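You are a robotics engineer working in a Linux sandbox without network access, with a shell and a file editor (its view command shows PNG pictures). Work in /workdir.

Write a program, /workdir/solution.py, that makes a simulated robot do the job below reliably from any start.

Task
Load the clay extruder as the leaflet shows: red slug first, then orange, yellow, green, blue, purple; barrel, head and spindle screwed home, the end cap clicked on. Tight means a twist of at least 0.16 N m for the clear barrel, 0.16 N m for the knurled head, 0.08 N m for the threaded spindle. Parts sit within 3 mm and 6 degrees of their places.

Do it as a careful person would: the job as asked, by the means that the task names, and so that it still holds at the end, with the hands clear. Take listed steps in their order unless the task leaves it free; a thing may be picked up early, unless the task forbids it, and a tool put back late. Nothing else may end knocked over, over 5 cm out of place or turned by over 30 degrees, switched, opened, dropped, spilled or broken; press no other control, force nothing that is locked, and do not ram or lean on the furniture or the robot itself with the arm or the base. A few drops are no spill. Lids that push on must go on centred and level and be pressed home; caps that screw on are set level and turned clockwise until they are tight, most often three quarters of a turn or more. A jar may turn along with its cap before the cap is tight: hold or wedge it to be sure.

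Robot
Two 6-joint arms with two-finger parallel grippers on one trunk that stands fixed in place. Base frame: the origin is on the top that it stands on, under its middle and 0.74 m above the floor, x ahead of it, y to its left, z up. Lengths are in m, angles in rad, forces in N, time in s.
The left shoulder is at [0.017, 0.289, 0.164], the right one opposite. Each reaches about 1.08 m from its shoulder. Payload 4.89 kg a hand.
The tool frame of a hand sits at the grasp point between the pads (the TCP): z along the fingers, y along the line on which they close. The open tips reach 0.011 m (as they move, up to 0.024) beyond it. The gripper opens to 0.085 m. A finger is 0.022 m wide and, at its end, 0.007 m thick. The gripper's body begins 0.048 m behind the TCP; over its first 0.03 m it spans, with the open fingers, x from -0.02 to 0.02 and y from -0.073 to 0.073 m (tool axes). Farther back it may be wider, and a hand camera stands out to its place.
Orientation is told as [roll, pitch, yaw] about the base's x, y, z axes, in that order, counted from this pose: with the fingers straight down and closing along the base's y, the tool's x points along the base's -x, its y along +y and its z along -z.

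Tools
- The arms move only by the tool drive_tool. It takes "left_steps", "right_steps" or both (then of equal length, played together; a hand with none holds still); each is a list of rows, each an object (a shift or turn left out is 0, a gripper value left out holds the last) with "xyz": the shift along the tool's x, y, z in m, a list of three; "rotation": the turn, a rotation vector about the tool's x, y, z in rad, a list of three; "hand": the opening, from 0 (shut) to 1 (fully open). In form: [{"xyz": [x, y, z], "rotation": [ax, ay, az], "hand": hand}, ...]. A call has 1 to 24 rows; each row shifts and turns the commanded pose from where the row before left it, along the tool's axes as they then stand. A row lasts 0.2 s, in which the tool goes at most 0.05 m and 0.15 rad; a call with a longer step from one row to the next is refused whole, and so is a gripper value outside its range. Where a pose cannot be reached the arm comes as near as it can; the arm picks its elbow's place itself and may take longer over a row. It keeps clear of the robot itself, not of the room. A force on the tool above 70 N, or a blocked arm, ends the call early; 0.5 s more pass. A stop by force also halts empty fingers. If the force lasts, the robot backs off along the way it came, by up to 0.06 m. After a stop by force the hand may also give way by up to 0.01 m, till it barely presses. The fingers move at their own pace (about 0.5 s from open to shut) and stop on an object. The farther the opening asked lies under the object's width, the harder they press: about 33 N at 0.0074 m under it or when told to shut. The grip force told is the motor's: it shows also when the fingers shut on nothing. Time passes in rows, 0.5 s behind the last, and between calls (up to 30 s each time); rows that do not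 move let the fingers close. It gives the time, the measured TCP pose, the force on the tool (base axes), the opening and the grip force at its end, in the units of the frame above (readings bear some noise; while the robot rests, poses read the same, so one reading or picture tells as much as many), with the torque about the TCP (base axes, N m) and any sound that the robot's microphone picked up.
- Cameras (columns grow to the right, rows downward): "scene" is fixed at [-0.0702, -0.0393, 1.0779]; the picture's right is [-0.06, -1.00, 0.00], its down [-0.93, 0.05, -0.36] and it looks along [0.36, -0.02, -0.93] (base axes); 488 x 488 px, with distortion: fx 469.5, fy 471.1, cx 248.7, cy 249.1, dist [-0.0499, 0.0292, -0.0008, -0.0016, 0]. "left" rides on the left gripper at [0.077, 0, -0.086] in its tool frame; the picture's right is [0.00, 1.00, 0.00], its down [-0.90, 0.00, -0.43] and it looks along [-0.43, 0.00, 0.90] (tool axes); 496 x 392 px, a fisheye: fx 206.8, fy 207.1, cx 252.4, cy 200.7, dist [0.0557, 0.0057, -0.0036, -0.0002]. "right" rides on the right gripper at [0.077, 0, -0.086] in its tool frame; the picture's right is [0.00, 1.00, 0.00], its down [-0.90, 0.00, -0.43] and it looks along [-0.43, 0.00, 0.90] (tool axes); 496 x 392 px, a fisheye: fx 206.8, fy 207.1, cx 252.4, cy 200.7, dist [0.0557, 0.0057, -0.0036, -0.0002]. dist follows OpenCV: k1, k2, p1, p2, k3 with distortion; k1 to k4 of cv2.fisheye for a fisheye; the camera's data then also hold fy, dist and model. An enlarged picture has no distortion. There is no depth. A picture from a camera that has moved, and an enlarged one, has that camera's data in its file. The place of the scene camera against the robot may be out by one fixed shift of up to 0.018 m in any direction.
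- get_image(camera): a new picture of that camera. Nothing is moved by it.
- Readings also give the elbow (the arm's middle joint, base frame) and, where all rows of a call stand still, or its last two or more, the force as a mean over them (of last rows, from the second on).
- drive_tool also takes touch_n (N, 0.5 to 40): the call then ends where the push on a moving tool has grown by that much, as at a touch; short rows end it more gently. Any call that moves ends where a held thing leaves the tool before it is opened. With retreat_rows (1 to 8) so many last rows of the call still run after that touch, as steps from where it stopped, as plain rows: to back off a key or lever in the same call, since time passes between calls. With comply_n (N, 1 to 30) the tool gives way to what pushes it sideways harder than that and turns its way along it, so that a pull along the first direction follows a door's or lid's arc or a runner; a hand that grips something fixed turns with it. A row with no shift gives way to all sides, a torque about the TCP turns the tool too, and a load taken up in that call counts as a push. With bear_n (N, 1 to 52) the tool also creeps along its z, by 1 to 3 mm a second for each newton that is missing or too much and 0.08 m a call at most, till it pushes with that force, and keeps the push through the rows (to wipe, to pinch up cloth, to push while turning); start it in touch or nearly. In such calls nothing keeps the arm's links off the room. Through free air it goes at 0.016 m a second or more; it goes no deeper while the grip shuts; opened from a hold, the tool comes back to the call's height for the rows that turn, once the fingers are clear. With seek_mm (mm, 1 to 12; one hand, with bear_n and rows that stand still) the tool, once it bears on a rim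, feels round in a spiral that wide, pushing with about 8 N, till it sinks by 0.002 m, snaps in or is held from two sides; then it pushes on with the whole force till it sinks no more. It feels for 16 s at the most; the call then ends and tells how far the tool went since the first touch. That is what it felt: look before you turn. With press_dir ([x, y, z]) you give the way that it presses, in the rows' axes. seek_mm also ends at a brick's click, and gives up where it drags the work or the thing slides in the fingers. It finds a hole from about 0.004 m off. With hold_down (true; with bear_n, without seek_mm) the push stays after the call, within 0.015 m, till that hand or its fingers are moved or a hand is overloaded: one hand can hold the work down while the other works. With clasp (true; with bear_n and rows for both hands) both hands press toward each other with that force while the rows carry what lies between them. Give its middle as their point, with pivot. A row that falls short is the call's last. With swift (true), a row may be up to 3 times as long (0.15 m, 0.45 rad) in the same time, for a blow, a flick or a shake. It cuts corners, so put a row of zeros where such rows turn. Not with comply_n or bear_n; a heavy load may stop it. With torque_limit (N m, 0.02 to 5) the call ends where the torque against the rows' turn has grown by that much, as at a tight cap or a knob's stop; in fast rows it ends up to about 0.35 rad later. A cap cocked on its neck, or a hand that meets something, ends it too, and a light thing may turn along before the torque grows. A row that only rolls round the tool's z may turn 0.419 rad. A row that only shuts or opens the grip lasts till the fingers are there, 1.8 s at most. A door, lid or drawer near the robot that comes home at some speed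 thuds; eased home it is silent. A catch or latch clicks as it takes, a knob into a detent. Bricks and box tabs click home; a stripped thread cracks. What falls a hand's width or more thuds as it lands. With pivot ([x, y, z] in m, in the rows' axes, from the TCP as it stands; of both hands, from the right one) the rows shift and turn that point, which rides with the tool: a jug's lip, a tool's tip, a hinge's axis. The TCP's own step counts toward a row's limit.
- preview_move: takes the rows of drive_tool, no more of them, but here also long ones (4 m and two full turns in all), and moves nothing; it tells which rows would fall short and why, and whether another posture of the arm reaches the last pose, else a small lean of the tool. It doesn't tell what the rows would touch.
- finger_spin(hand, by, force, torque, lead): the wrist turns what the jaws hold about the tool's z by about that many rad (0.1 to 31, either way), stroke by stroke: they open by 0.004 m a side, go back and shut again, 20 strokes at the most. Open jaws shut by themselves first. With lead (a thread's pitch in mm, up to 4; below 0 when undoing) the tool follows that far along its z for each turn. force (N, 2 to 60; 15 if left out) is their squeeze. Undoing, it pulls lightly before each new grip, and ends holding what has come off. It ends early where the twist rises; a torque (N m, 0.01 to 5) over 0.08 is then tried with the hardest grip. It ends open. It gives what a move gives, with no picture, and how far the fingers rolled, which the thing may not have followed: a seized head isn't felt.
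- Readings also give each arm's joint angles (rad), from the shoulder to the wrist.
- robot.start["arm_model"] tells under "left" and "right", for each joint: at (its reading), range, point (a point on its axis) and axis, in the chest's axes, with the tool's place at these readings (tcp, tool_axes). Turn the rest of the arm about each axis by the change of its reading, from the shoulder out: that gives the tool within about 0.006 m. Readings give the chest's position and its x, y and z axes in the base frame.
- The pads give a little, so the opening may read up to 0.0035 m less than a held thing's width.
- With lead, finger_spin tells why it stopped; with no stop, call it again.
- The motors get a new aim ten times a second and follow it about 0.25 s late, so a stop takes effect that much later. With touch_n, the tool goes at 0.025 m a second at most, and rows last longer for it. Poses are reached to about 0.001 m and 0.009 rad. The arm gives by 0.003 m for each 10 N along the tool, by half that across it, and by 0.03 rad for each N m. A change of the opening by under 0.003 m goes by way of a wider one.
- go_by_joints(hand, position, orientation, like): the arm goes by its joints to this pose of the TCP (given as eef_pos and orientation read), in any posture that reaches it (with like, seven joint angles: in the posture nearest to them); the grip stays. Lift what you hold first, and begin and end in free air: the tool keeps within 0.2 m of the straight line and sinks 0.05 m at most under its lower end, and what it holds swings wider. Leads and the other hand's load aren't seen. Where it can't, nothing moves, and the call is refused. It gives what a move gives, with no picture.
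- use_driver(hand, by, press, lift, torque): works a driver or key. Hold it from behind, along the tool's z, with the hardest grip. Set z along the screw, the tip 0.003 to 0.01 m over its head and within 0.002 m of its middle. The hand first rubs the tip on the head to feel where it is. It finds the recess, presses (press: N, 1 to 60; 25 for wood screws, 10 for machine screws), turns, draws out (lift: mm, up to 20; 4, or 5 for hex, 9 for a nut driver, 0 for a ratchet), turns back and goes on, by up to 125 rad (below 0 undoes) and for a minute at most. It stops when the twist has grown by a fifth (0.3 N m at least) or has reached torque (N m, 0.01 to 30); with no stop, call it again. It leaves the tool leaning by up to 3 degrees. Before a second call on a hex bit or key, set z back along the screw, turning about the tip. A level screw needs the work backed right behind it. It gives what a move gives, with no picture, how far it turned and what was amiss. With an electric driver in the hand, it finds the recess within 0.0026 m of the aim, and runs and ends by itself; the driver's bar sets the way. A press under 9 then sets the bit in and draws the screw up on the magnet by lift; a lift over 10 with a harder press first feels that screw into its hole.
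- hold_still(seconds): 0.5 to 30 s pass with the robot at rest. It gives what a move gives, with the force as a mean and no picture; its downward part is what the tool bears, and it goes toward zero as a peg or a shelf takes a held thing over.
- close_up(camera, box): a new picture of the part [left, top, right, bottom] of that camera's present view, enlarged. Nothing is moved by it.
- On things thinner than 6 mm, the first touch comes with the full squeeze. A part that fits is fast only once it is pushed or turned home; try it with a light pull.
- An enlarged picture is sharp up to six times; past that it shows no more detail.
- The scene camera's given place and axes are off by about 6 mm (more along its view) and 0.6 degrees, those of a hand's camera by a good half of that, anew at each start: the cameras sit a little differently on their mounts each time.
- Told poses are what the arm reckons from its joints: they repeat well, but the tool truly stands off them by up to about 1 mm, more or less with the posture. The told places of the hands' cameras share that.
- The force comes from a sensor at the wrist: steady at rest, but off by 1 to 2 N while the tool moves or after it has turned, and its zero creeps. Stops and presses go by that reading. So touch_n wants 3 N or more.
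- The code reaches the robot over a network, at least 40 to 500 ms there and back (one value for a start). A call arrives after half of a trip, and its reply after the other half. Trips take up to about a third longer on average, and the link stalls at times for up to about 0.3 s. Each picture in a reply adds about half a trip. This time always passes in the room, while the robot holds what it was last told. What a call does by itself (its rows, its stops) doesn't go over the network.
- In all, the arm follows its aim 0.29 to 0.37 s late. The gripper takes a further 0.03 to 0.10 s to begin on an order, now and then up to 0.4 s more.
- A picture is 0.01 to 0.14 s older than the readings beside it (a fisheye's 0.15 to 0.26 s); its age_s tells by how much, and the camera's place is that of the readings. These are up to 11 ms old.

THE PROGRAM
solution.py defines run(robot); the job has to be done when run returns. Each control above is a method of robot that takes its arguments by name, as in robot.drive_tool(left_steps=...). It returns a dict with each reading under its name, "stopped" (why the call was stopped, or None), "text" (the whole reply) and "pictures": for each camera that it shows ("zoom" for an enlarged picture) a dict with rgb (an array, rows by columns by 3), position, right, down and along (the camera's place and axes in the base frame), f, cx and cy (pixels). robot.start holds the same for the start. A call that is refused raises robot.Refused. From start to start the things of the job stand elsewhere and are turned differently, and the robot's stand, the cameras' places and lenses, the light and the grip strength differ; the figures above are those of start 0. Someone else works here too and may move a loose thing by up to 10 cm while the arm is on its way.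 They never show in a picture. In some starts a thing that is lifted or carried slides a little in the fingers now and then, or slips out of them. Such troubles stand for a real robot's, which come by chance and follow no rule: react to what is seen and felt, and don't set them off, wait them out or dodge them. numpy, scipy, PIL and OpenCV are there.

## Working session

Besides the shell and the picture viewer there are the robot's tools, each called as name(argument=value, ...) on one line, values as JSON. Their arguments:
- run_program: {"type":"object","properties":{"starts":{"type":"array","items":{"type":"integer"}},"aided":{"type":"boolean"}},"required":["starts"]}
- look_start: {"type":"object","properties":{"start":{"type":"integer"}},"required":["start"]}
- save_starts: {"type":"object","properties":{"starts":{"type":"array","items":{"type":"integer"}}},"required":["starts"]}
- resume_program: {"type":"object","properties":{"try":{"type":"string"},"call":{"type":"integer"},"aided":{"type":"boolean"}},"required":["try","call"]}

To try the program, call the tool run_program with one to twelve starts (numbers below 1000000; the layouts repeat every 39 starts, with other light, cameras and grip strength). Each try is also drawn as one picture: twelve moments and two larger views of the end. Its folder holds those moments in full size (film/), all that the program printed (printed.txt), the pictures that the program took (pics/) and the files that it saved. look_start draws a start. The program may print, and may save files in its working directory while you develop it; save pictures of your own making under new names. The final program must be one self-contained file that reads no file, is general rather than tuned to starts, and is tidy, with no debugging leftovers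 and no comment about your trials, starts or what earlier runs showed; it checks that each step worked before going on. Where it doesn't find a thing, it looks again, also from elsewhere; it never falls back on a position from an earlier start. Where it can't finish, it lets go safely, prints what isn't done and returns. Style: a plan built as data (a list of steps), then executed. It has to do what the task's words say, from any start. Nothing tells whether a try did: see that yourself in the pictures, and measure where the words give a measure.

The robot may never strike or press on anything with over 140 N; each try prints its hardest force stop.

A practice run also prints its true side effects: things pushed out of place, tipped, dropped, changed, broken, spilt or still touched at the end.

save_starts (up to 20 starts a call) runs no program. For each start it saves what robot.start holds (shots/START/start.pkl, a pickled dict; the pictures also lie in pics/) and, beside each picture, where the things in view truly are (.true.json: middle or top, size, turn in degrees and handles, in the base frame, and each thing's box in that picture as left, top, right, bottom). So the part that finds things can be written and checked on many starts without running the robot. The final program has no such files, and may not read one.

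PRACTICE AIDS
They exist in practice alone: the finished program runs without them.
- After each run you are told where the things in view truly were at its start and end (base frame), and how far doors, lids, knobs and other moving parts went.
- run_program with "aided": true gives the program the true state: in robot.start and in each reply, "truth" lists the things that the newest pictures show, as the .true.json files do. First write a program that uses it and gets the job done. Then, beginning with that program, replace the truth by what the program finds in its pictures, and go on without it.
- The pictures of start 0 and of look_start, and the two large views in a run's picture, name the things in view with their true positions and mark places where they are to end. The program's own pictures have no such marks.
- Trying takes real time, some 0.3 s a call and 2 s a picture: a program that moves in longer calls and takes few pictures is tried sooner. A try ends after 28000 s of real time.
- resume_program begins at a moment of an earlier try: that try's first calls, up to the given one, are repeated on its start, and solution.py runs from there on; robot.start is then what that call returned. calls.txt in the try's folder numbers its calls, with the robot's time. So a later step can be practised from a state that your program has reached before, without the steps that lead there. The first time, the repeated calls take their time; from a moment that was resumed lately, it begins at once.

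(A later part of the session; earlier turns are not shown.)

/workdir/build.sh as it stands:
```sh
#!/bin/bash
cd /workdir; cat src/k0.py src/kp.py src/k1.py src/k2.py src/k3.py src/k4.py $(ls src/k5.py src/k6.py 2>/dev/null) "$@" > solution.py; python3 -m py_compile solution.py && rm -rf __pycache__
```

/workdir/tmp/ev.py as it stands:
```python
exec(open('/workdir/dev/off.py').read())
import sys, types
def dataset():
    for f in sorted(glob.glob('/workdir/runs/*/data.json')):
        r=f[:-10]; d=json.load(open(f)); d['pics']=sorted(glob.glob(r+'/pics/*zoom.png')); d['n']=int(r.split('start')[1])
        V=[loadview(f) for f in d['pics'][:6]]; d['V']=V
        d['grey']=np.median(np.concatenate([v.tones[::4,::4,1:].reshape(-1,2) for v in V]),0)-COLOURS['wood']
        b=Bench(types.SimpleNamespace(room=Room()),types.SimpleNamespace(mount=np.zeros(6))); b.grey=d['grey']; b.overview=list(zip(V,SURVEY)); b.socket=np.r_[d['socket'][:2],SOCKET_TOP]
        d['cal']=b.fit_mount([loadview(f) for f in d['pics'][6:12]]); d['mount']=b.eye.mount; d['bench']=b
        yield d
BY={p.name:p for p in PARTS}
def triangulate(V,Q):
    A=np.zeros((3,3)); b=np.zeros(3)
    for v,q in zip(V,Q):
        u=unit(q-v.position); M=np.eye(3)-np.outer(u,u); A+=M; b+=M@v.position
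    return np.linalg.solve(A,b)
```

```bash
cd /workdir && cat src/k4.py src/k5.py
```

```text
SURVEY_SPOTS = np.array([[0.42, -0.42, 0], [0.24, -0.44, 0], [0.12, -0.18, 0], [0.41, -0.09, 0], [0.41, 0.22, 0],
                         [0.13, 0.16, 0]])
SURVEY_ANGLES = ((0.0, 0.0), (0.4, 1.6), (0.4, -1.6))
SOCKET_TOP = 0.062


class Bench:
    """What is known of the table: the fixtures, the loose parts and where the camera sits."""

    def __init__(self, arm, eye):
        self.arm, self.eye, self.solids = arm, eye, arm.room.solids
        self.poses, self.sure, self.overview, self.angles = {}, set(), [], cycle(SURVEY_ANGLES)
        self.socket, self.stand_yaw, self.hole, self.edge = None, 0.0, None, -np.inf
        self.solids['unseen'] = self.unseen

    def unseen(self, points):
        """The room that a tall part may take up while its place is not known."""
        barred = np.maximum(points[..., 2] - 0.125, -post_distance(points, self.arm.chain.base, 0.27, 1.0))
        return np.ones_like(barred) if {BARREL, SPINDLE} <= self.sure else barred

    def note(self, part, pose):
        """Enters a part. The table beyond the last part on the left is taken to hold other things."""
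        self.poses[part], self.edge = pose, max(self.edge, pose.face[1] + 0.045)
        self.solids[part.name] = lambda points: part.distance(pose, points) - 0.001
        self.solids['other things'] = lambda points: corner_distance(self.edge - points[..., 1], points[..., 2] - 0.04)

    def forget(self, part):
        self.poses.pop(part, None)
        self.solids.pop(part.name, None)

    def lose(self, part):
        self.forget(part)
        self.sure.discard(part)

    def clashes(self, part, pose):
        """The other parts that are noted in the same place."""
        return {other for other, where in self.poses.items()
                if other is not part and other.distance(where, part.middle(pose)) < -0.001}

    def explore(self):
        self.solids['leaflet'] = lambda points: box_distance(points, [0.6, 0.0, 0.0], [0.22, 1.0, 0.27])
        self.solids['wall'] = lambda points: 0.63 - points[..., 0]
        self.survey()
        self.socket = self.find_fixtures()
        self.calibrate()
        self.find_fixtures()

    def survey(self):
        """Takes wide views of the whole table, each time from another side, and evens out their colour cast."""
        slant, yaw = next(self.angles)
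        overview = []
        for spot in SURVEY_SPOTS:
            with suppress(Trouble):
                self.eye.aim(spot, 0.42, slant, yaw)
                overview.append((self.eye.shoot(spot, 0.2), spot))
        if not overview:
            raise Trouble('no view of the table')
        tints = np.concatenate([view.tones[::4, ::4, 1:].reshape(-1, 2) for view, _ in overview])
        cast = np.float32([0, *(np.median(tints, 0) - COLOURS['wood'])])
        for view, _ in overview:
            view.tones -= cast
        self.overview, self.eye.cast = overview, self.eye.cast + cast

    def find_fixtures(self):
        """Finds the extruder's stand, the tile and the leaflet in the overview. Gives about where the socket is."""
        step = 0.002
        level = np.dstack(np.meshgrid(np.arange(0.0, 0.7, step), np.arange(-0.6, 0.4, step), 0.004, indexing='ij'))
        other, light = [], []
        for view, _ in self.overview:
            wood = likeness(view, 'wood')
            other.append(view.sample(1 - wood, level))
            light.append(view.sample(np.float32(view.tones[..., 0] > np.median(view.tones[wood > 0.5, 0])), level))
        other, light = np.nan_to_num(np.fmin.reduce(other)), np.nan_to_num(np.fmax.reduce(light))

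        def rectangle(layer, back, front, side, yaws):
            around = [(back - 0.015, back, -side, side), (front, front + 0.015, -side, side),
                      (back, front, -side - 0.015, -side), (back, front, side, side + 0.015)]
            return find_shape(layer, step, [(back, front, -side, side)], around, yaws)

        few = np.radians(np.arange(-20, 21))
        stand = rectangle(other * (1 - light) * (level[..., 0] > 0.11), -0.039, 0.056, 0.06, few)
        tile = rectangle(other * light, -0.0575, 0.0575, 0.085, np.radians(np.arange(-90, 90, 3)))
        leaflet = find_shape(other, step, [(0.0, 0.04, -0.21, 0.21)],
                             [(-0.025, 0.0, -0.25, 0.25), (0.0, 0.03, -0.26, -0.22), (0.0, 0.03, 0.22, 0.26)], few)
        if min(stand.score, leaflet.score) < 0.35:
            raise Trouble('the stand or the leaflet was not found')
        self.stand_yaw = stand.yaw
        foot, back = level[leaflet.cell], turn(UP * leaflet.yaw)[:, 0]
        self.solids['leaflet'] = lambda points: np.maximum(
            box_distance(points, foot + 0.1 * back, [0.105, 0.22, 0.27], leaflet.yaw),
            (points - foot) @ (0.45 * UP - 0.893 * back) - np.clip(0.15 * points[..., 2], 0.002, 0.01))
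        self.solids['wall'] = lambda points: foot[0] + 0.19 - points[..., 0]
        if tile.score > 0.35:
            self.solids['tile'] = lambda points: box_distance(
                points, level[tile.cell] * [1, 1, 0], [0.0595, 0.087, 0.0055], tile.yaw)
        self.solids['plate'] = lambda points: box_distance(
            self.on_stand(points), [0.0085, 0, 0], [0.0495, 0.062, 0.0075])
        self.solids['stand'] = lambda points: np.minimum(
            box_distance(self.on_stand(points), [0.0105, 0, 0], [0.037, 0.023, 0.051]),
            post_distance(points, self.socket, 0.015, SOCKET_TOP))
        return np.r_[level[stand.cell][:2], SOCKET_TOP]

    def on_stand(self, points):
        return (points - self.socket * [1, 1, 0]) @ turn(UP * self.stand_yaw)

    def ground(self, point):
        """The height of what a thing at this place stands on."""
        return max([0.0] + [top for name, top in (('tile', 0.006), ('plate', 0.008))
                            if name in self.solids and self.solids[name](point * [1, 1, 0]) < 0.003])

    @contextmanager
    def foreseeing(self, top):
        """For planning: the room as it will be once the stack on the stand is this high."""
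        self.solids['stack'] = lambda points: post_distance(points, self.socket, 0.026, top)
        try:
            yield
        finally:
            del self.solids['stack']

    def calibrate(self):
        """Looks at the socket from several sides, which tells both where it is and how the camera sits."""
        views, pixels = [], []
        for distance, slant, yaw in ((0.28, 0.0, 0.0), (0.15, 0.4, 0.0), (0.15, 0.0, 1.6), (0.28, 0.4, 1.6),
                                     (0.15, 0.4, -1.6), (0.15, 0.0, -1.6)):
            self.eye.aim(self.socket, distance, slant, yaw, ignore=['stand'])
            view = self.eye.shoot(self.socket, 0.035)
            _, pose = search(view, SOCKET, self.socket, 0.015, [UP], whole=False)[0]
            pose, fit = refine(SOCKET, pose, [view], [0.002, 0.002, 0.004, 0.001], whole=False)
            if fit[0, FACE] > 0.4:
                views.append(view)
                pixels.append(view.project(pose.face))
        if len(views) < 4:
            raise Trouble('the socket was not found')
        spread = np.repeat([0.003, 0.006, 0.01], [3, 3, 2])

        def misfit(x):
            socket, off = self.socket + np.r_[x[6:] * spread[6:], 0], []
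            for view, pixel in zip(views, pixels):
                view.correct(x[:6] * spread[:6])
                off.append((view.project(socket) - pixel) / view.focal * np.linalg.norm(socket - view.position))
            return np.r_[np.ravel(off) / 0.00025, x]

        found = least_squares(misfit, np.zeros(8), loss='soft_l1', f_scale=2).x * spread
        self.eye.mount, self.socket = found[:6], self.socket + np.r_[found[6:], 0]
        for view, _ in self.overview:
            view.correct(self.eye.mount)


SUPPORTS = ('table', 'tile', 'plate')
FITS, DOUBTFUL = 0.6, 0.47
BEARS = 0.0025
BLOCK_FLOOR, BLOCK_TOP = 0.006, 0.036


class Finder:
    """Finds the loose parts: roughly in wide views, then exactly from close by."""

    def __init__(self, bench):
        self.bench, self.eye = bench, bench.eye

    def sightings(self, part, views, axes=(UP,)):
        """Where the part may be in these wide views, as (score, pose, view)."""
        height = part.height + BLOCK_FLOOR * (part is SPINDLE and len(axes) == 1)
        return [(score, pose, view) for view, spot in views
                for score, pose in search(view, part, spot + height * UP, 0.21, axes, len(axes) > 1) if score > 0.35]

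    def taken(self, part, pose, view):
        """Whether what shows there is the robot, the leaflet, the socket or another part."""
        if any(self.bench.solids[name](pose.face) < 0 for name in ('trunk', 'idle arm', 'leaflet')):
            return True
        ray = pose.face + np.linspace(-0.12, 0.12, 49)[:, None] * unit(view.position - pose.face)
        others = {**self.bench.poses, SOCKET: Pose(self.bench.socket, UP)}
        return any(other.distance(where, ray).min() < 0 for other, where in others.items() if other is not part)

    def take_stock(self):
        """Notes every part still missing where the overview shows it, the clearest first."""
        missing = [part for part in PARTS if part not in self.bench.poses]
        found = [(*each, part) for part in missing for each in self.sightings(part, self.bench.overview)]
        for _, pose, view, part in sorted(found, key=lambda each: -each[0]):
            if part not in self.bench.poses and not self.taken(part, pose, view):
                self.bench.note(part, pose)

    def leads(self, part):
        """Poses worth a close look: the last known one, then what ever wider looks turn up."""
        bench = self.bench

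        def likeliest(views):
            for axes in ([UP], LYING[::3] if part.slender else np.vstack([LYING[:36:4], LEANING[1::6]])):
                found = self.sightings(part, views, axes)
                found = [(score - 0.3 * self.taken(part, pose, view), pose) for score, pose, view in found]
                for score, pose in sorted(found, key=lambda each: -each[0])[:4]:
                    if score > 0.4:
                        yield pose

        last = bench.poses.get(part)
        if last:
            yield last
            bench.lose(part)
            spot = last.face * [1, 1, 0]
            self.eye.aim(spot, 0.36)
            yield from likeliest([(self.eye.shoot(spot, 0.17), spot)])
        for _ in SURVEY_ANGLES:
            bench.survey()
            yield from likeliest(bench.overview)

    def locate(self, part):
        """The part's pose, freshly measured. A doubtful fit counts only if no look turns up a better one."""
        tried, best = [], (DOUBTFUL, None)
        for lead in self.leads(part):
            if any(np.linalg.norm(part.middle(lead) - each) < 0.012 for each in tried):
                continue
            with suppress(Trouble):
                quality, pose = self.examine(part, lead)
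                tried.append(part.middle(lead))
                if quality > best[0] and not self.bench.clashes(part, pose) & self.bench.sure:
                    best = quality, pose
            if best[0] > FITS:
                break
        if best[1] is None:
            raise Trouble(f'the {part.name} was not found')
        return self.accept(part, best[1])

    def examine(self, part, lead):
        """Measures the part from two sides, and makes sure which end is which where that matters."""
        lies = part.slender and lead.tilt > 0.5
        target, span = (part.middle(lead), 0.09) if lies else (lead.face, 0.045)
        views = []
        for distance, slant in ((0.19, 0.0), (0.17, 0.5)):
            self.eye.aim(target, distance, slant, ignore=[part.name], shun=views)
            views.append(self.eye.shoot(target, span))
        beside = self.bench.arm.room.distance(part.middle(lead), ['table', 'unseen', part.name])
        quality, pose = measure(part, views, part.standing(lead), beside < part.extent + 0.005 and not part.slender)
        sunk = self.bench.ground(pose.face) + part.drop(pose.axis) - pose.face[2]
        quality -= 0.15 * (sunk > 0.005 + 0.1 * part.height)
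        if quality < DOUBTFUL or part.reversible or part.slender:
            return quality, pose
        if abs(pose.axis[2]) < 0.9:
            self.eye.aim(part.middle(pose), 0.16, 0.8, ignore=[part.name], along=pose.axis)
            views.append(self.eye.shoot(part.middle(pose), 0.04))
        return quality, righted(part, pose, views[-1])

    def accept(self, part, pose):
        """Notes a measured pose. One that stands about plumb on the ground is taken to do so exactly."""
        bench, plumb = self.bench, np.copysign(UP, pose.axis[2])
        in_block = part is SPINDLE and pose.tilt < 2 * LEVEL
        height = part.drop(plumb) + (BLOCK_FLOOR if in_block else bench.ground(pose.face))
        if (in_block or pose.axis @ plumb > np.cos(LEVEL)) and abs(pose.face[2] - height) < 0.005:
            pose = Pose(np.r_[pose.face[:2], height], plumb)
            if in_block:
                bench.hole = pose.face - part.height * UP
                bench.solids['block'] = lambda points: post_distance(points, bench.hole, 0.036, BLOCK_TOP)
        bench.note(part, pose)
        bench.sure.add(part)
        for other in set(bench.poses) - bench.sure:
            if part in bench.clashes(other, bench.poses[other]):
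                bench.forget(other)
        return pose

    def glance(self, part, pose):
        """One picture from where the camera is, of a part that should be about at this pose."""
        lies = pose.tilt > 0.5
        target, span = (part.middle(pose), part.extent / 2 + 0.024) if lies else (pose.face, part.radius + 0.018)
        return match(part, [self.eye.shoot(target, span)], part.standing(pose), [pose.axis], 0.008,
                     [0.002, 0.002, 0.0002, 0.002], lies or not part.slender)


class Grasp(NamedTuple):
    """A tool pose that pinches a part at `pose`. A `square` one takes it upright, straight from above and deep."""
    cost: float
    place: np.ndarray
    axes: np.ndarray
    pose: Pose
    square: bool


class Hand:
    """Picks parts up, lowers them and sets them down."""

    LEANS = np.radians([-150, -135, -90, -75, -60, -45, -30, -20, -10, 0, 10, 20, 30, 45, 60, 75, 90, 135, 150])
    HOVER = 0.05

    def __init__(self, bench, finder):
        self.bench, self.finder, self.arm = bench, finder, bench.arm
        self.part, self.held, self.width, self.failed = None, None, 0.0, []

    @property
    def carried(self):
        place, axes = self.arm.pose
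        return Pose(place + axes @ self.held.face, axes @ self.held.axis)

    @property
    def lean(self):
        """The lean of the tool at which the held part is upright."""
        return float(np.arctan2(self.held.axis[0], -self.held.axis[2]))

    def grasps(self, part, pose):
        """The grasps that are clear of everything else, the best first. Those with the pads' edges come last."""
        yield from self.clear_grasps(part, pose, *grid(YAWS, self.LEANS, [0.0, 0.0015, 0.003], [0.0]))
        yield from self.clear_grasps(part, pose, *grid(np.r_[YAWS, YAWS + 0.13], self.LEANS, [0.0], [-0.007, 0.007]))

    def clear_grasps(self, part, pose, rolls, leans, backs, sides):
        """Tries the tool rolled and leant like this on the part, and drawn back or moved sideways by so much."""
        arm = self.arm
        aside = unit(np.cross(UP, pose.axis)) if pose.axis[:2].any() else np.array([0.0, 1.0, 0.0])
        axes = np.stack([np.cross(aside, pose.axis), aside, pose.axis], 1) @ tool_axes(rolls, leans)
        useful = (axes[:, 2, 2] < -0.55) & (np.abs(leans) < pose.tilt + 0.55)
        axes, leans, backs, sides = axes[useful], leans[useful], backs[useful], sides[useful]
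        pinch = np.stack([np.clip(sides - 0.006 * np.sin(2 * leans), -0.008, 0.008), 0 * leans,
                          tip_reach(2 * part.radius) - 0.006 * np.sin(leans) ** 2 + backs], 1)
        depths = np.interp(np.abs(leans), np.radians([45, 90, 135]),
                           [part.grip, min(part.grip, part.height - 0.012), part.height - part.grip])
        places = pose.face - depths[:, None] * pose.axis - np.einsum('nij,nj->ni', axes, pinch)
        fingers, q = hand_spheres(part.gape), arm.chain.inverse(places, axes)
        tips = np.vstack([hand_spheres(2 * part.radius), fingers])
        centres = np.einsum('nij,kj->nki', axes, tips[:, :3]) + places[:, None]
        above = (arm.room.distance(centres, set(self.bench.solids) - set(SUPPORTS)) - tips[:, 3]).min(1)
        spare = np.where(above > 0.0012, arm.clearance(q, fingers, (part.name, *SUPPORTS)), -1.0)
        cameras = places + axes @ (CAMERA_IN_TOOL - self.HOVER * UP)
        sight = pose.face + np.linspace(0.15, 0.8, 8)[:, None] * (cameras - pose.face)[:, None]
        hidden = np.clip(0.014 - arm.room.distance(sight, (part.name, *SUPPORTS)).min(1), 0, 0.014)
        square = (leans == 0) & (backs < 0.002) & (sides == 0) & (pose.tilt < 1e-3)
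        camera_low = (leans < -1) & (leans > -2)
        cost = 2 * np.abs(leans) + ~square + (450 * backs) ** 2 + (sides != 0) + np.abs(axes[:, 2, 1])
        cost += 3 * camera_low + 50 * hidden
        cost += sum(np.abs(axes[..., 1] @ line) > 0.95 for other, line in self.failed if other is part)
        for cost, i in arm.ranked(places, axes, cost, spare):
            grasp = places[i], axes[i]
            ways = [arm.line(grasp, (places[i] + self.HOVER * way, axes[i])) for way in (-axes[i][:, 2], UP)]
            if arm.clearance(np.vstack(ways), fingers, [part.name]).min() > 0:
                yield Grasp(cost, places[i], axes[i], pose, square[i])

    def approach(self, part):
        """Takes the open hand to just short of the best grasp, and gives that."""
        arm, found = self.arm, self.finder.locate(part)
        arm.grip(part.gape)
        options = [grasp for pose in part.readings(found) for grasp in islice(self.grasps(part, pose), 6)]
        for grasp in sorted(options, key=lambda option: option.cost):
            short = grasp.place - self.HOVER * grasp.axes[:, 2], grasp.axes
            if arm.route(arm.aim, short):
                self.failed.append((part, grasp.axes[:, 1]))
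                arm.travel(*short)
                return grasp
        raise Trouble(f'no way to grip the {part.name}')

    def pick(self, part):
        """Takes the part. Tells whether it is held squarely, fit to be put in its place."""
        arm = self.arm
        _, place, axes, pose, square = self.approach(part)
        quality, seen = self.finder.glance(part, pose)
        if quality < 0.35 or np.linalg.norm(seen.face - pose.face) > 0.004:
            raise Trouble(f'the {part.name} is no longer where it was')
        place = place + (seen.face - pose.face) * [1, 1, 0]
        pose = Pose(np.r_[seen.face[:2], pose.face[2]], pose.axis)
        arm.shift(place - (part.grip + part.top + 0.004) * axes[:, 2], stride=0.012, touch_n=8)
        arm.settle()
        if not arm.shift(place, stride=0.004, touch_n=6) and (place - arm.pose[0]) @ axes[:, 2] > 0.002:
            raise Trouble(f'the fingers met something on the way to the {part.name}')
        if not -0.0045 < arm.grip(0.0) - 2 * part.radius < 0.003:
            raise Trouble(f'the fingers missed the {part.name}')
        self.failed.pop()
        self.hold(part, pose)
        depth = tip_reach(arm.opening) - self.held.face[2]
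        arm.shift(arm.aim[0] + self.HOVER * UP, stride=0.012)
        self.feel()
        return square and depth > part.grip - 0.0025

    def hold(self, part, pose):
        """Notes that the fingers have shut on the part at this pose. They centre it between them."""
        place, axes = self.arm.pose
        self.part, self.width = part, self.arm.opening
        self.held = Pose((pose.face - place) @ axes * [1, 0, 1], unit(pose.axis @ axes * [1, 0, 1]))
        self.bench.forget(part)
        points = np.vstack([rim(self.held, radius, height, 8)[0] for radius, low, high in part.body
                            for height in np.linspace(low, high, int((high - low) / 0.02) + 2)])
        self.arm.load = np.insert(points, 3, 0.0, 1)

    def feel(self):
        if self.arm.opening < self.width - 0.004:
            raise Trouble(f'the {self.part.name} slipped in the fingers')

    def lower(self, face, hole):
        """Lowers the held part until it bears, its face at about `face`. On the rim of a `hole` it feels its way in.

        Tells how much higher than that it stays.
        """
        arm = self.arm
        for _ in range(2):
            arm.shift(face - 0.009 * UP - arm.aim[1] @ self.held.face, stride=0.002, touch_n=5)
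            self.feel()
            if self.carried.face[2] < face[2] + BEARS:
                break
        else:
            if hole:
                arm.seek(force=10, reach_mm=4)
                self.feel()
        return self.carried.face[2] - face[2]

    def release(self, pose, way):
        """Leaves the part at this pose, and draws the open fingers back by this way."""
        part = self.part
        self.arm.grip(part.gape)
        self.part, self.held, self.arm.load = None, None, np.zeros((0, 4))
        self.bench.note(part, pose)
        self.arm.shift(self.arm.aim[0] + way, stride=0.012)

    def free_spots(self, part):
        """Places on the bare table where the part can be gripped straight from above, the handiest first."""
        bench, arm = self.bench, self.arm
        spots = np.stack(grid(np.arange(0.1, 0.47, 0.02), np.arange(-0.46, 0.3, 0.02), [0.0]), 1)
        rings = np.vstack([rim(Pose(0 * UP, UP), radius, 0.0, 12)[0] for radius in (0.012, 0.028, 0.045)])
        wood = np.fmax.reduce([view.sample(likeness(view, 'wood'), spots[:, None] + rings)
                               for view, _ in bench.overview])
        room = arm.room.distance(spots + 0.002 * UP, ['table'])
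        spots = spots[(np.nan_to_num(wood).min(1) > 0.5) & (room > part.radius + 0.025)]
        index, yaws = grid(np.arange(len(spots)), YAWS[::3])
        q = arm.chain.inverse(spots[index] + (part.height - part.grip + 0.024) * UP, tool_axes(yaws))
        with bench.foreseeing(0.265):
            clear = arm.clearance(q, hand_spheres(part.gape), SUPPORTS) > 0.006
        ease = np.minimum(np.bincount(index, clear), 5)
        cost = 4 * np.linalg.norm(spots - arm.aim[0] * [1, 1, 0], axis=1) - 0.3 * ease
        return [spots[i] for i in np.argsort(cost) if ease[i] >= 2]

    def set_down(self):
        """Stands the held part on a free spot of the table; the spindle goes back into its block.

        A part that is held by its foot is laid on its side, from where the next grasp can stand it up.
        """
        arm, part, in_block = self.arm, self.part, self.part is SPINDLE
        spots = np.reshape(self.bench.hole if in_block else self.free_spots(part)[:45:3], (-1, 3))
        over = (0.025 + BLOCK_TOP * in_block) * UP
        topples = 0.62 * np.arctan2(part.body[-1][0], part.height / 2)
        index, yaws, tilts = grid(np.arange(len(spots)), YAWS, np.linspace(0, topples, int(topples / 0.15) + 1))
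        axes = tool_axes(yaws, self.lean - np.sign(self.lean) * (tilts + np.pi / 2 * (abs(self.lean) > 2)))
        leaning = axes @ self.held.axis
        faces = spots[index] + leaning * [1, 1, 0] * part.height + part.drop(leaning)[:, None] * UP
        places, fingers = faces - axes @ self.held.face, hand_spheres(part.gape)
        lowest = (axes[:, 2] @ fingers[:, :3].T + places[:, 2:] - fingers[:, 3]).min(1)
        spare = np.where(lowest > 0.001, arm.clearance(arm.chain.inverse(places, axes), fingers, ['table']), -1.0)
        for _, i in arm.ranked(places, axes, 0.03 * index + (8 if part.slender else 2) * tilts, spare):
            down, back = (places[i], axes[i]), -self.HOVER * axes[i][:, 2]
            ways = np.vstack([arm.line(down, (places[i] + way, axes[i])) for way in (back, over)])
            if arm.clearance(ways, fingers).min() > 0 and arm.route(arm.aim, (places[i] + over, axes[i])):
                break
        else:
            raise Trouble(f'no place to set the {part.name} down')
        arm.travel(places[i] + over, axes[i])
        arm.settle()
        if self.lower(faces[i], in_block) > 0.022:
            raise Trouble(f'the {part.name} met something on its way down')
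        self.release(Pose(spots[index[i]] + part.height * UP, UP), back)

    def fetch(self, part):
        """Takes the part squarely; one that can only be taken aslant is first stood where it can."""
        for _ in range(4):
            if self.pick(part):
                return
            self.set_down()
        raise Trouble(f'the {part.name} could not be gripped squarely')

    def empty(self):
        """Sets down whatever is still held, and takes the open hand clear."""
        arm, part = self.arm, self.part
        if part is None:
            arm.grip(max(arm.opening + 0.012, 0.037))
            if arm.clearance(arm.joints)[0] < 0.02:
                arm.shift(arm.aim[0] - self.HOVER * arm.aim[1][:, 2], stride=0.012, touch_n=8)
        elif arm.grip(0.0) > 0.004:
            self.width = arm.opening
            arm.shift(arm.aim[0] + self.HOVER * UP, stride=0.008)
            self.set_down()
        else:
            self.release(Pose(self.carried.face * [1, 1, 0] + part.height * UP, UP), self.HOVER * UP)

    def abandon(self):
        """The last resort: lowers what is held onto whatever lies under it, and lets go."""
        if self.part:
            self.lower(self.carried.face * [1, 1, 0], False)
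            self.release(self.carried, self.HOVER * UP)
```

```bash
cd /workdir && cat src/k6.py; cat dev/log.py; cat sm.py
```

```text
ATTEMPTS = 6


class Step(NamedTuple):
    """One step of the plan. `rests` is the height of the part's face when it is let go or turned, `home` after."""
    action: str
    part: Part = None
    rests: float = 0.0
    home: float = 0.0
    pitch: float = 0.0
    torque: float = 0.0

    def __str__(self):
        return self.action.replace('_', ' ') + (f' the {self.part.name}' if self.part else '')


LEAFLET = [Step('seat', DIE, 0.07, 0.07),
           Step('seat', RING, 0.07, 0.07),
           Step('screw_on', BARREL, 0.169, 0.163, pitch=0.002, torque=0.25),
           *[Step('load', part, 0.169, 0.082 + 0.012 * index) for index, part in enumerate(SLUGS)],
           Step('load', PISTON, 0.168, 0.157),
           Step('tamp', PISTON, 0.157, 0.157),
           Step('screw_on', HEAD, 0.181, 0.175, pitch=0.002, torque=0.25),
           Step('screw_on', SPINDLE, 0.253, 0.244, pitch=0.003, torque=0.14),
           Step('seat', WHEEL, 0.256, 0.256),
           Step('click_on', CAP, 0.272, 0.271)]


def summit(steps):
    """How high the stack on the stand is once these steps are done."""
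    return max([SOCKET_TOP] + [step.home + step.part.top for step in steps])


def make_plan():
    """Look round, make room for the growing stack, then follow the leaflet."""
    plan = [Step('park'), Step('explore'), Step('find', BARREL), Step('find', SPINDLE)]
    plan += [Step('make_room_for', step.part, home=summit(LEAFLET[:index])) for index, step in enumerate(LEAFLET)
             if index > 2 and step.part is not SPINDLE and step.action != 'tamp']
    return plan + LEAFLET


class Fitter:
    """Carries out the steps of the plan, each action by the method of its name, and checks each."""

    def __init__(self, robot):
        self.arm = Arm(robot, 'right', Room())
        self.idle = Arm(robot, 'left', self.arm.room)
        self.eye = Eye(self.arm)
        self.bench = Bench(self.arm, self.eye)
        self.finder = Finder(self.bench)
        self.hand = Hand(self.bench, self.finder)
        self.done = []

    def attempt(self, step):
        """Carries out a step, starting it afresh after any trouble. Tells whether it got done."""
        for _ in range(ATTEMPTS):
            try:
                getattr(self, step.action)(step)
                self.done += [step] if step in LEAFLET else []
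                return True
            except Trouble as trouble:
                print(f'{step}: {trouble}')
                if not self.recover():
                    break
        return False

    def recover(self):
        for _ in range(3):
            with suppress(Trouble):
                self.hand.empty()
                return True
        with suppress(Trouble):
            self.hand.abandon()
        return self.hand.part is None

    def park(self, _):
        """Raises both hands and folds the left arm away behind its own base."""
        idle = self.idle
        for arm in (self.arm, idle):
            arm.shift(np.r_[arm.aim[0][:2], 0.42], stride=0.04)
        folded = np.array([idle.joints[0], -0.55, 1.85, 1.3, np.pi / 2, 0.0])
        for q in (folded, np.r_[-2.7, folded[1:]], np.array([-2.7, -0.05, 1.5, 1.45, np.pi / 2, 0.0])):
            if not idle.follow(np.linspace(idle.joints, q, 60)):
                raise Trouble('the left arm stopped on its way')
        root, fore, _ = idle.chain.spheres(idle.joints, idle.shape())
        balls = np.vstack([root[0, [1, 2, 3, 4, 6, 8, 10, 12, 14, 16, 19, 20, 22]], fore[0, [2, 4]]])
        self.bench.solids['idle arm'] = lambda points: ball_distance(points, balls) - 0.028

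    def explore(self, _):
        self.bench.explore()
        self.finder.take_stock()

    def find(self, step):
        self.finder.locate(step.part)
        self.finder.take_stock()

    def make_room_for(self, step):
        """Moves a part aside if the stack, once it is this high, would hem it in."""
        if step.part in self.bench.poses:
            with self.bench.foreseeing(step.home):
                best = next(self.hand.grasps(step.part, self.bench.poses[step.part]), None)
            if not (best and best.square):
                self.hand.pick(step.part)
                self.hand.set_down()

    def on_axis(self, height):
        return np.r_[self.bench.socket[:2], height]

    @property
    def stack(self):
        return ['stand'] + [step.part.name for step in self.done]

    def hover(self, step, point, lean):
        """Takes this point of the tool to a little above the stack, with room to go down from there."""
        arm = self.arm
        axes = tool_axes(YAWS, np.full(len(YAWS), lean))
        lowest, places = (self.on_axis(height) - axes @ point
                          for height in (step.home, summit(self.done) + step.part.height + 0.025))
        spare = np.minimum(arm.clearance(arm.chain.inverse(places, axes)),
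                           arm.clearance(arm.chain.inverse(lowest, axes), hand_spheres(step.part.gape), self.stack))
        for _, i in arm.ranked(places, axes, 0.0, spare):
            if arm.route(arm.aim, (places[i], axes[i])):
                arm.travel(places[i], axes[i])
                arm.shift(places[i] - 0.018 * UP, stride=0.006, touch_n=6)
                return arm.settle(0.0005)
        raise Trouble('no way to the stand')

    def bring(self, step):
        """Fetches the part and lowers it onto the stack until it bears where it should."""
        self.hand.fetch(step.part)
        self.hover(step, self.hand.held.face, self.hand.lean)
        if not -0.007 < self.hand.lower(self.on_axis(step.rests), True) < BEARS:
            raise Trouble('it does not bear where it should')

    def leave(self, step):
        self.hand.release(Pose(self.on_axis(step.home), UP), (step.part.grip + 0.035) * UP)
        self.arm.settle(0.002)

    def inspect(self, step):
        """Looks at the part on the stack from two sides, and once more from others if that leaves a doubt."""
        target, views = self.on_axis(step.home), []
        depth, proud = max(summit(self.done) - step.home, 0), 0.008 if step.action == 'load' else 0.003
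        for _ in range(2):
            with suppress(Trouble):
                for distance, slant in ((0.14 + depth, 0.0), (0.14, 0.65)):
                    self.eye.aim(target, distance, slant, ignore=self.stack + [step.part.name], shun=views)
                    views.append(self.eye.shoot(target, 0.04))
                quality, pose = match(step.part, views[-2:], target, [UP], 0.006, [0.003, 0.003, 0.004, 0.1], False)
                off = pose.face - target
                if quality > 0.4 and np.hypot(*off[:2]) < 0.003 and off[2] < proud:
                    return
        raise Trouble('it does not show in its place')

    def seat(self, step):
        """Puts on a part that stays by its own weight."""
        self.bring(step)
        self.leave(step)
        self.inspect(step)

    load = seat

    def tamp(self, step):
        """Presses on the piston with the corner of one finger, which lays flat any slug that has wedged."""
        arm, gape, lean = self.arm, step.part.gape, 0.55
        corner = np.array([-0.011, gape / 2 + 0.004, tip_reach(gape)])
        point = corner + 0.0045 * np.array([np.cos(lean), 0.0, np.sin(lean)])
        arm.grip(gape)
        self.hover(step, point, lean)
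        arm.shift(self.on_axis(step.home - 0.004) - arm.aim[1] @ point, stride=0.002, touch_n=8)
        height = (arm.pose[0] + arm.pose[1] @ corner)[2]
        arm.shift(arm.aim[0] + 0.04 * UP, stride=0.012)
        if height > step.home + BEARS:
            raise Trouble('it stands too high')

    def screw_on(self, step):
        """Turns the part until it is tight, which it has to be no sooner than at the end of its thread."""
        self.bring(step)
        thread, turned, tight = 2 * np.pi * (step.rests - step.home) / step.pitch, 0.0, False
        while not tight and turned < 2 * thread:
            rolled, tight = self.arm.spin(1.3 * thread, step.pitch, step.torque)
            turned += max(rolled, 1.0)
        if not tight or turned < 0.75 * thread:
            self.arm.spin(-min(turned, thread) - 3, -step.pitch, step.torque * 2)
            self.hand.hold(step.part, Pose(self.on_axis(step.rests), UP))
            raise Trouble('it jammed on its thread' if tight else 'it does not get tight')
        self.leave(step)

    def click_on(self, step):
        """Presses the part on until it is heard to snap."""
        self.arm.sounds = ''
        self.bring(step)
        for force in (10, 14):
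            if 'snap' not in self.arm.sounds:
                self.arm.shift(self.arm.aim[0] - 0.007 * UP, stride=0.002, touch_n=force)
        if 'snap' not in self.arm.sounds:
            raise Trouble('it did not click')
        self.leave(step)
        self.inspect(step)


def run(robot):
    plan, fitter = make_plan(), Fitter(robot)
    for step in plan:
        if not fitter.attempt(step) and step.action != 'make_room_for':
            print('Not done:', ', '.join(str(each) for each in LEAFLET if each not in fitter.done))
            return
    print('The extruder is loaded.')

import json as _json, time as _time, builtins as _b
np.set_printoptions(precision=4, suppress=True, linewidth=200)
_L=open('log.txt','w'); _S={}
def _log(*a):
    _L.write('%6.1f '%_S['t']+' '.join(str(x) for x in a)+'\n'); _L.flush()
_TN={'die':'brass die','barrel':'clear barrel','piston':'white piston','head':'knurled head','spindle':'threaded spindle','end cap':'teal end cap'}
def _brief(rep):
    skip=('t:','left_','right_','chest','right joints','left joints','stops so')
    return ' | '.join(l for l in rep['text'].split('\n') if not l.startswith(skip)).replace('the commanded pose now lies on the row\'s line, as far along as the tool got','').replace('the force on the tool changed by as much as was asked','TOUCH').replace('(right hand)','')
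class _Spy:
    def __init__(self,robot):
        self.r=robot; self.start=robot.start; self.Refused=robot.Refused; _S.update(t=0.0,truth={},pic=0,call=0,fresh={})
    def __getattr__(self,n):
        f=getattr(self.r,n)
        def g(**k):
            rep=f(**k); _S['t']=rep.get('t',_S['t']); _S['call']+=1
            if rep.get('pictures'):
                _S['pic']+=1; _S['fresh']={t['name']:t for t in rep.get('truth',[])}
                for t in rep.get('truth',[]):
                    o=_S['truth'].get(t['name'])
                    if o and t['name']!='thumb nut' and np.linalg.norm(np.subtract(o['centre'],t['centre']))>0.002 and _S.get('part')!=t['name']: _log('   MOVED',t['name'],o['centre'],'->',t['centre'],t['tilt'])
                    _S['truth'][t['name']]=t
            elif n!='hold_still' and (rep['stopped'] or n!='drive_tool' or 'seek_mm' in k or 'heard' in rep['text']):
                _log('   call',_S['call'],n,np.array(rep['right_eef_pos']),'F',rep['right_wrist_force'],'op',rep['right_opening'],_brief(rep)[:330])
            return rep
        return g
def _true(part):
    t=_S['fresh'].get(_TN.get(part.name,part.name.replace(' slug',' clay slug')))
    return t
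def _cmp(part,pose):
    t=_true(part)
    if not t or pose is None: return ''
    c=pose.face+pose.axis*(max(h for _,_,h in part.body)+0.001*(part is PISTON)-part.height)/2
    return 'err %s tilt %d/%d z %s'%((1000*(c-t['centre'])).round(1),np.degrees(pose.tilt),t['tilt'],t['foot_top_z'])
def _wrap(cls,name,after):
    f=getattr(cls,name)
    def g(self,*a,**k):
        r=f(self,*a,**k); after(self,r,*a,**k); return r
    setattr(cls,name,g)
_M=open('meta.txt','w')
def _sh(s,v,*a): _M.write(_json.dumps(dict(k=_S['pic'],pos=v.told[0].tolist(),tcp=s.arm.pose[0].tolist(),R=s.arm.pose[1].tolist(),truth=_S['fresh']))+'\n'); _M.flush()
_wrap(Eye,'shoot',_sh)
def _ex(s,r,part,lead): _log('  examine',part.name,'pic',_S['pic'],'q %.2f'%r[0],r[1].face,_cmp(part,r[1]))
def _gl(s,r,part,pose,**k): _log('  glance',part.name,'pic',_S['pic'],'q %.2f'%r[0],'moved',(1000*(r[1].face-pose.face)@s.bench.arm.pose[1]).round(1),'before',_cmp(part,pose),'| after',_cmp(part,r[1])[:24])
def _pk(s,r,part): _S['part']=_TN.get(part.name,part.name.replace(' slug',' clay slug')); _log('  picked',part.name,'call',_S['call'],'square',r,'held',s.held.face,'lean %.3f'%s.lean,'op',s.arm.opening,'F',s.arm.reading['right_wrist_force'])
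_wrap(Finder,'examine',_ex); _wrap(Finder,'glance',_gl); _wrap(Hand,'pick',_pk)
_wrap(Hand,'set_down',lambda s,r,*a:_log('  set down call',_S['call'],s.arm.pose[0]))
_wrap(Fitter,'explore',lambda s,r,step:_log('prepared',s.bench.socket,s.eye.mount,{p.name:q.face[:2].round(2).tolist() for p,q in s.bench.poses.items()}))
_wrap(Hand,'lower',lambda s,r,face,hole:_log('  lowered call',_S['call'],'face-rests %.1f'%(1000*r),'xy',(1000*(s.carried.face-face))[:2].round(1)))
def _ca(s,r,step,*a):
    if _AIDED and s.hand.part: s.eye.shoot(s.hand.carried.face,0.04); _log('  inhand',step.part.name,'pic',_S['pic'],_cmp(step.part,s.hand.carried))
_wrap(Fitter,'hover',_ca)
_wrap(Fitter,'tamp',lambda s,r,step:_log('  tamped'))
_match=match
def match(part,views,near,axes,reach,slack,whole=True):
    r=_match(part,views,near,axes,reach,slack,whole)
    if reach==0.006: _log('  inspect',part.name,'pic',_S['pic'],'q %.2f'%r[0],'off',(1000*(r[1].face-near)).round(1),_cmp(part,r[1]),(_true(part) or {}).get('centre'))
    return r
_wrap(Fitter,'attempt',lambda s,r,step:_log('DONE' if r else 'FAILED',step,'call',_S['call'],'cpu %.0f'%_time.process_time()))
def print(*a): _log('PRINT',*a); _b.print(*a)
_run=run
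def run(robot):
    global _AIDED
    _AIDED='truth' in robot.start
    _run(_Spy(robot))
import sys,re,glob
import numpy as np
for r in sys.argv[1:]:
  for d in sorted(glob.glob('/workdir/runs/'+r+'*'),key=lambda d:int(d.split('start')[-1])):
    L=open(d+'/log.txt').read().split('\n'); print('==',d[14:],L[-2][:60])
    for l in L[:-2]:
        show='PRINT' in l or 'FAILED' in l or ('MOVED' in l and not re.search(r'-> \[[^\]]*, 0\.(0[7-9]|1)\d*\] 0$',l)) or ('call' in l and 'drive_tool' in l and 'TOUCH' not in l and 'thud' not in l)
        if 'examine' in l: show=0.45<float(re.search(r'q ([\d.]+)',l).group(1))<0.64
        if 'inhand' in l:
            m=re.search(r'err \[([^\]]*)\] tilt (\d+)/(\d+)',l)
            if m and (np.abs(np.array(m.group(1).split(),float)).max()>2.2 or int(m.group(3))>2): show=True
        if 'glance' in l and float(re.search(r'q ([\d.]+)',l).group(1))<0.55: show=True
        if 'lowered' in l and abs(float(re.search(r'rests (\S+)',l).group(1)))>2.0: show=True
        if 'inspect' in l:
            m=re.search(r'q ([\d.]+) off \[([^\]]*)\]',l); o=np.array(m.group(2).split(),float)
            if float(m.group(1))<0.52 or np.abs(o[:2]).max()>2 or o[2]>1.6: show=True
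        if show: print(re.sub(' +',' ',l)[:230])
```

```bash
cd /workdir && ./build.sh dev/log.py && time python3 dev/plan_test.py 2>&1 | tail -15; cat dev/recov.py | head -60
```

```text
11 [ 0.309 -0.101] sim 432 cpu 37 ['red slug(lean -29 -> 0.20 -0.04, tool 29)', 'head(lean -10 -> 0.12 0.10, tool 10)', '|']
8 [ 0.26  -0.052] sim 443 cpu 29 ['blue slug(lean 20 -> 0.34 -0.40, tool 20)', 'end cap(lean 0 -> 0.36 0.14, tool 0)', '|', 'barrel(lean -45 -> 0.28 0.16, tool 45)']
1 [ 0.262 -0.051] sim 469 cpu 27 ['red slug(lean 45 -> 0.32 -0.32, tool 45)', 'orange slug(lean 20 -> 0.32 -0.46, tool 19)', 'green slug(lean -29 -> 0.46 -0.34, tool 30)', 'end cap(lean 0 -> 0.10 0.18, tool 0)', '|']
12 [ 0.26  -0.048] sim 463 cpu 20 ['blue slug(lean 0 -> 0.34 0.14, tool 0)', 'purple slug(lean 0 -> 0.16 -0.10, tool 0)', 'hand wheel(lean -19 -> 0.14 0.22, tool 19)', 'end cap(lean 0 -> 0.32 0.20, tool 0)', '|']
15 [ 0.26 -0.05] sim 441 cpu 19 ['red slug(lean -29 -> 0.16 0.00, tool 29)', 'green slug(lean 29 -> 0.14 -0.08, tool 29)', 'end cap(lean 0 -> 0.42 0.10, tool 0)', '|']
19 [ 0.312 -0.1  ] sim 409 cpu 16 ['blue slug(lean 0 -> 0.44 0.08, tool 0)', 'end cap(lean 0 -> 0.16 0.00, tool 0)', '|']
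21 [ 0.259 -0.05 ] sim 490 cpu 20 ['red slug(lean -9 -> 0.16 -0.02, tool 9)', 'orange slug(lean 20 -> 0.10 0.18, tool 20)', 'blue slug(lean 10 -> 0.40 -0.30, tool 9)', 'piston(lean 20 -> 0.16 0.22, tool 20)', 'end cap(lean 30 -> 0.22 0.24, tool 30)', '|']
22 [ 0.311 -0.201] sim 486 cpu 18 ['orange slug(lean 0 -> 0.22 -0.16, tool 0)', 'green slug(lean 20 -> 0.42 -0.46, tool 19)', 'end cap(lean 0 -> 0.18 0.04, tool 0)', '|', 'die(lean -29 -> 0.10 -0.16, tool 29)', 'seal ring(lean 10 -> 0.18 -0.08, tool 10)']
3 [ 0.311 -0.099] sim 449 cpu 18 ['yellow slug(lean 0 -> 0.20 -0.18, tool 0)', 'green slug(lean -20 -> 0.14 -0.16, tool 20)', 'end cap(lean 0 -> 0.44 0.06, tool 0)', '|']
7 [ 0.261 -0.051] sim 465 cpu 19 ['orange slug(lean -9 -> 0.16 -0.04, tool 10)', 'yellow slug(lean 29 -> 0.32 -0.38, tool 29)', 'green slug(lean 20 -> 0.12 -0.16, tool 20)', 'purple slug(lean 0 -> 0.18 -0.12, tool 0)', '|']

def _dropit(f,part,rng):
    f.hand.fetch(part)
    S=f.hand.free_spots(part); S=[s for s in S if 0.2<s[0]<0.45] or S
    s=max(S[:80],key=lambda s:f.arm.room.distance(s+0.002*UP,['table']))
    lean=rng.choice([-1.2,-1.0,1.0,1.3])
    for yaw,l,h in [(y,l,h) for l in (lean,lean*0.8,0.6) for h in (0.09,0.15) for y in np.roll(YAWS,12)[::2]]:
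        A=tool_axes(yaw,l); P=s+h*UP-A@f.hand.held.face; q=f.arm.chain.inverse(P,A)
        if min(f.arm.clearance(q)[0],f.arm.clearance(q,hand_spheres(0.085))[0])>0.014 and f.arm.route(f.arm.aim,(P,A)): break
    else: raise Trouble('no drop pose')
    f.arm.travel(P,A)
    with suppress(Trouble): f.arm.grip(part.gape+0.01)
    f.arm.call('hold_still',seconds=2); _S['part']=None
    f.arm.robot.get_image(camera='scene'); t=_true(part); _log('DROPPED',part.name,s,'lean %.1f'%l,t and (t['centre'],t['tilt']))
    f.hand.part=f.hand.held=None; f.arm.load=np.zeros((0,4)); f.bench.note(part,Pose(s+part.height*UP,UP))
    f.arm.shift(f.arm.aim[0]+0.03*UP)
def _refetch(self,step):
    self.hand.fetch(step.part)
    self.eye.shoot(self.hand.carried.face,0.04); _log('  inhand',step.part.name,'pic',_S['pic'],_cmp(step.part,self.hand.carried))
    self.hand.set_down()
Fitter.refetch=_refetch
ATTEMPTS=3
def run(robot):
    global _AIDED
    _AIDED=True
    f=Fitter(_Spy(robot)); rng=np.random.default_rng(int(1e4*abs(robot.start['right_eef_pos'][0])))
    for step in make_plan()[:4]: f.attempt(step)
    for part in _DROPS:
        try: _dropit(f,part,rng)
        except Trouble as e:
            print(part.name,e); f.recover(); continue
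        f.attempt(Step('refetch',part))
_DROPS=[HEAD,CAP,WHEEL,RING,PISTON]
real	4m44.523s
user	4m30.502s
sys	0m2.793s
```

run_program(starts=[141,63], aided=true)

```text
start 141: the program ran to its end; ended at 1115 s after 592 calls; force stops 0; side effects: none; picture: runs/046_start141/film.png
truly, at the start (base frame, m): brass die middle [0.396, 0.036, 0.006], turned -113.0 degrees; red clay slug middle [0.132, -0.244, 0.006], turned -80.0 degrees; orange clay slug middle [0.15, -0.036, 0.006], turned 7.0 degrees; yellow clay slug middle [0.368, -0.305, 0.006], turned 103.0 degrees; green clay slug middle [0.323, -0.44, 0.006], turned -38.0 degrees; blue clay slug middle [0.287, -0.239, 0.012], turned -55.0 degrees; purple clay slug middle [0.417, -0.16, 0.006], turned -35.0 degrees; white piston middle [0.259, 0.177, 0.008], turned -86.0 degrees; hand wheel middle [0.374, -0.038, 0.006], turned -122.0 degrees; clear barrel middle [0.282, 0.086, 0.056], turned -27.0 degrees; knurled head middle [0.39, 0.173, 0.011], turned 94.0 degrees; threaded spindle middle [0.35, -0.188, 0.058], turned -95.0 degrees; teal end cap middle [0.342, 0.063, 0.008], turned -11.0 degrees; extruder leaflet middle [0.546, 0.012, 0.133], turned -90.0 degrees; drilled pine block middle [0.35, -0.188, 0.018], turned -95.0 degrees; white glazed tile middle [0.231, -0.255, 0.003], turned -91.0 degrees
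truly, at the end (base frame, m): brass die middle [0.26, -0.05, 0.065], turned -113.0 degrees; orange clay slug middle [0.26, -0.05, 0.088], turned -16.0 degrees; yellow clay slug middle [0.261, -0.05, 0.1], turned 150.0 degrees; green clay slug middle [0.26, -0.05, 0.112], turned 31.0 degrees; blue clay slug middle [0.259, -0.05, 0.124], turned -27.0 degrees; purple clay slug middle [0.26, -0.05, 0.136], turned -9.0 degrees; white piston middle [0.259, -0.05, 0.15], turned -100.0 degrees; hand wheel middle [0.26, -0.049, 0.25], turned -107.0 degrees; clear barrel middle [0.26, -0.05, 0.108], turned -38.0 degrees; knurled head middle [0.26, -0.05, 0.164], turned 84.0 degrees; threaded spindle middle [0.26, -0.05, 0.213], turned -61.0 degrees; teal end cap middle [0.26, -0.05, 0.264], turned -11.0 degrees; extruder leaflet middle [0.546, 0.012, 0.133], turned -90.0 degrees; drilled pine block middle [0.35, -0.188, 0.018], turned -95.0 degrees; white glazed tile middle [0.231, -0.255, 0.003], turned -91.0 degrees
The extruder is loaded.

start 63: the program ran to its end; ended at 1107 s after 573 calls; force stops 0; side effects: none; picture: runs/046_start63/film.png
truly, at the start (base frame, m): brass die middle [0.396, 0.036, 0.006], turned -113.0 degrees; red clay slug middle [0.132, -0.244, 0.006], turned -80.0 degrees; orange clay slug middle [0.15, -0.036, 0.006], turned 7.0 degrees; yellow clay slug middle [0.368, -0.305, 0.006], turned 103.0 degrees; green clay slug middle [0.323, -0.44, 0.006], turned -38.0 degrees; blue clay slug middle [0.287, -0.239, 0.012], turned -55.0 degrees; purple clay slug middle [0.417, -0.16, 0.006], turned -35.0 degrees; white piston middle [0.259, 0.177, 0.008], turned -86.0 degrees; hand wheel middle [0.374, -0.038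, 0.006], turned -122.0 degrees; clear barrel middle [0.282, 0.085, 0.056], turned -27.0 degrees; knurled head middle [0.39, 0.173, 0.011], turned 94.0 degrees; threaded spindle middle [0.35, -0.189, 0.058], turned -95.0 degrees; teal end cap middle [0.342, 0.063, 0.008], turned -11.0 degrees; extruder leaflet middle [0.546, 0.011, 0.133], turned -90.0 degrees; drilled pine block middle [0.35, -0.189, 0.018], turned -95.0 degrees
truly, at the end (base frame, m): brass die middle [0.26, -0.05, 0.065], turned -113.0 degrees; yellow clay slug middle [0.26, -0.049, 0.1], turned 146.0 degrees; green clay slug middle [0.26, -0.05, 0.112], turned 28.0 degrees; blue clay slug middle [0.259, -0.05, 0.124], turned -26.0 degrees; purple clay slug middle [0.259, -0.05, 0.136], turned -8.0 degrees; white piston middle [0.26, -0.05, 0.15], turned -101.0 degrees; hand wheel middle [0.261, -0.05, 0.25], turned -108.0 degrees; clear barrel middle [0.26, -0.05, 0.108], turned -42.0 degrees; knurled head middle [0.26, -0.05, 0.164], turned 94.0 degrees; threaded spindle middle [0.26, -0.05, 0.213], turned -63.0 degrees; teal end cap middle [0.26, -0.05, 0.264], turned -11.0 degrees; extruder leaflet middle [0.546, 0.011, 0.133], turned -90.0 degrees; drilled pine block middle [0.35, -0.189, 0.018], turned -95.0 degrees; white glazed tile middle [0.231, -0.255, 0.003], turned -91.0 degrees
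The extruder is loaded.
```

```bash
cd /workdir && python3 sm.py 046
```

```text
== 046_start63 1106.5 PRINT The extruder is loaded.
== 046_start141 1114.7 PRINT The extruder is loaded.
 234.0 MOVED knurled head [0.39, 0.173, 0.011] -> [0.356, 0.115, 0.011] 0Traceback (most recent call last):
  File "/workdir/sm.py", line 8, in <module>
    if 'examine' in l: show=0.45<float(re.search(r'q ([\d.]+)',l).group(1))<0.64
                                       ^^^^^^^^^^^^^^^^^^^^^^^^^^^^^^^^
AttributeError: 'NoneType' object has no attribute 'group'
```

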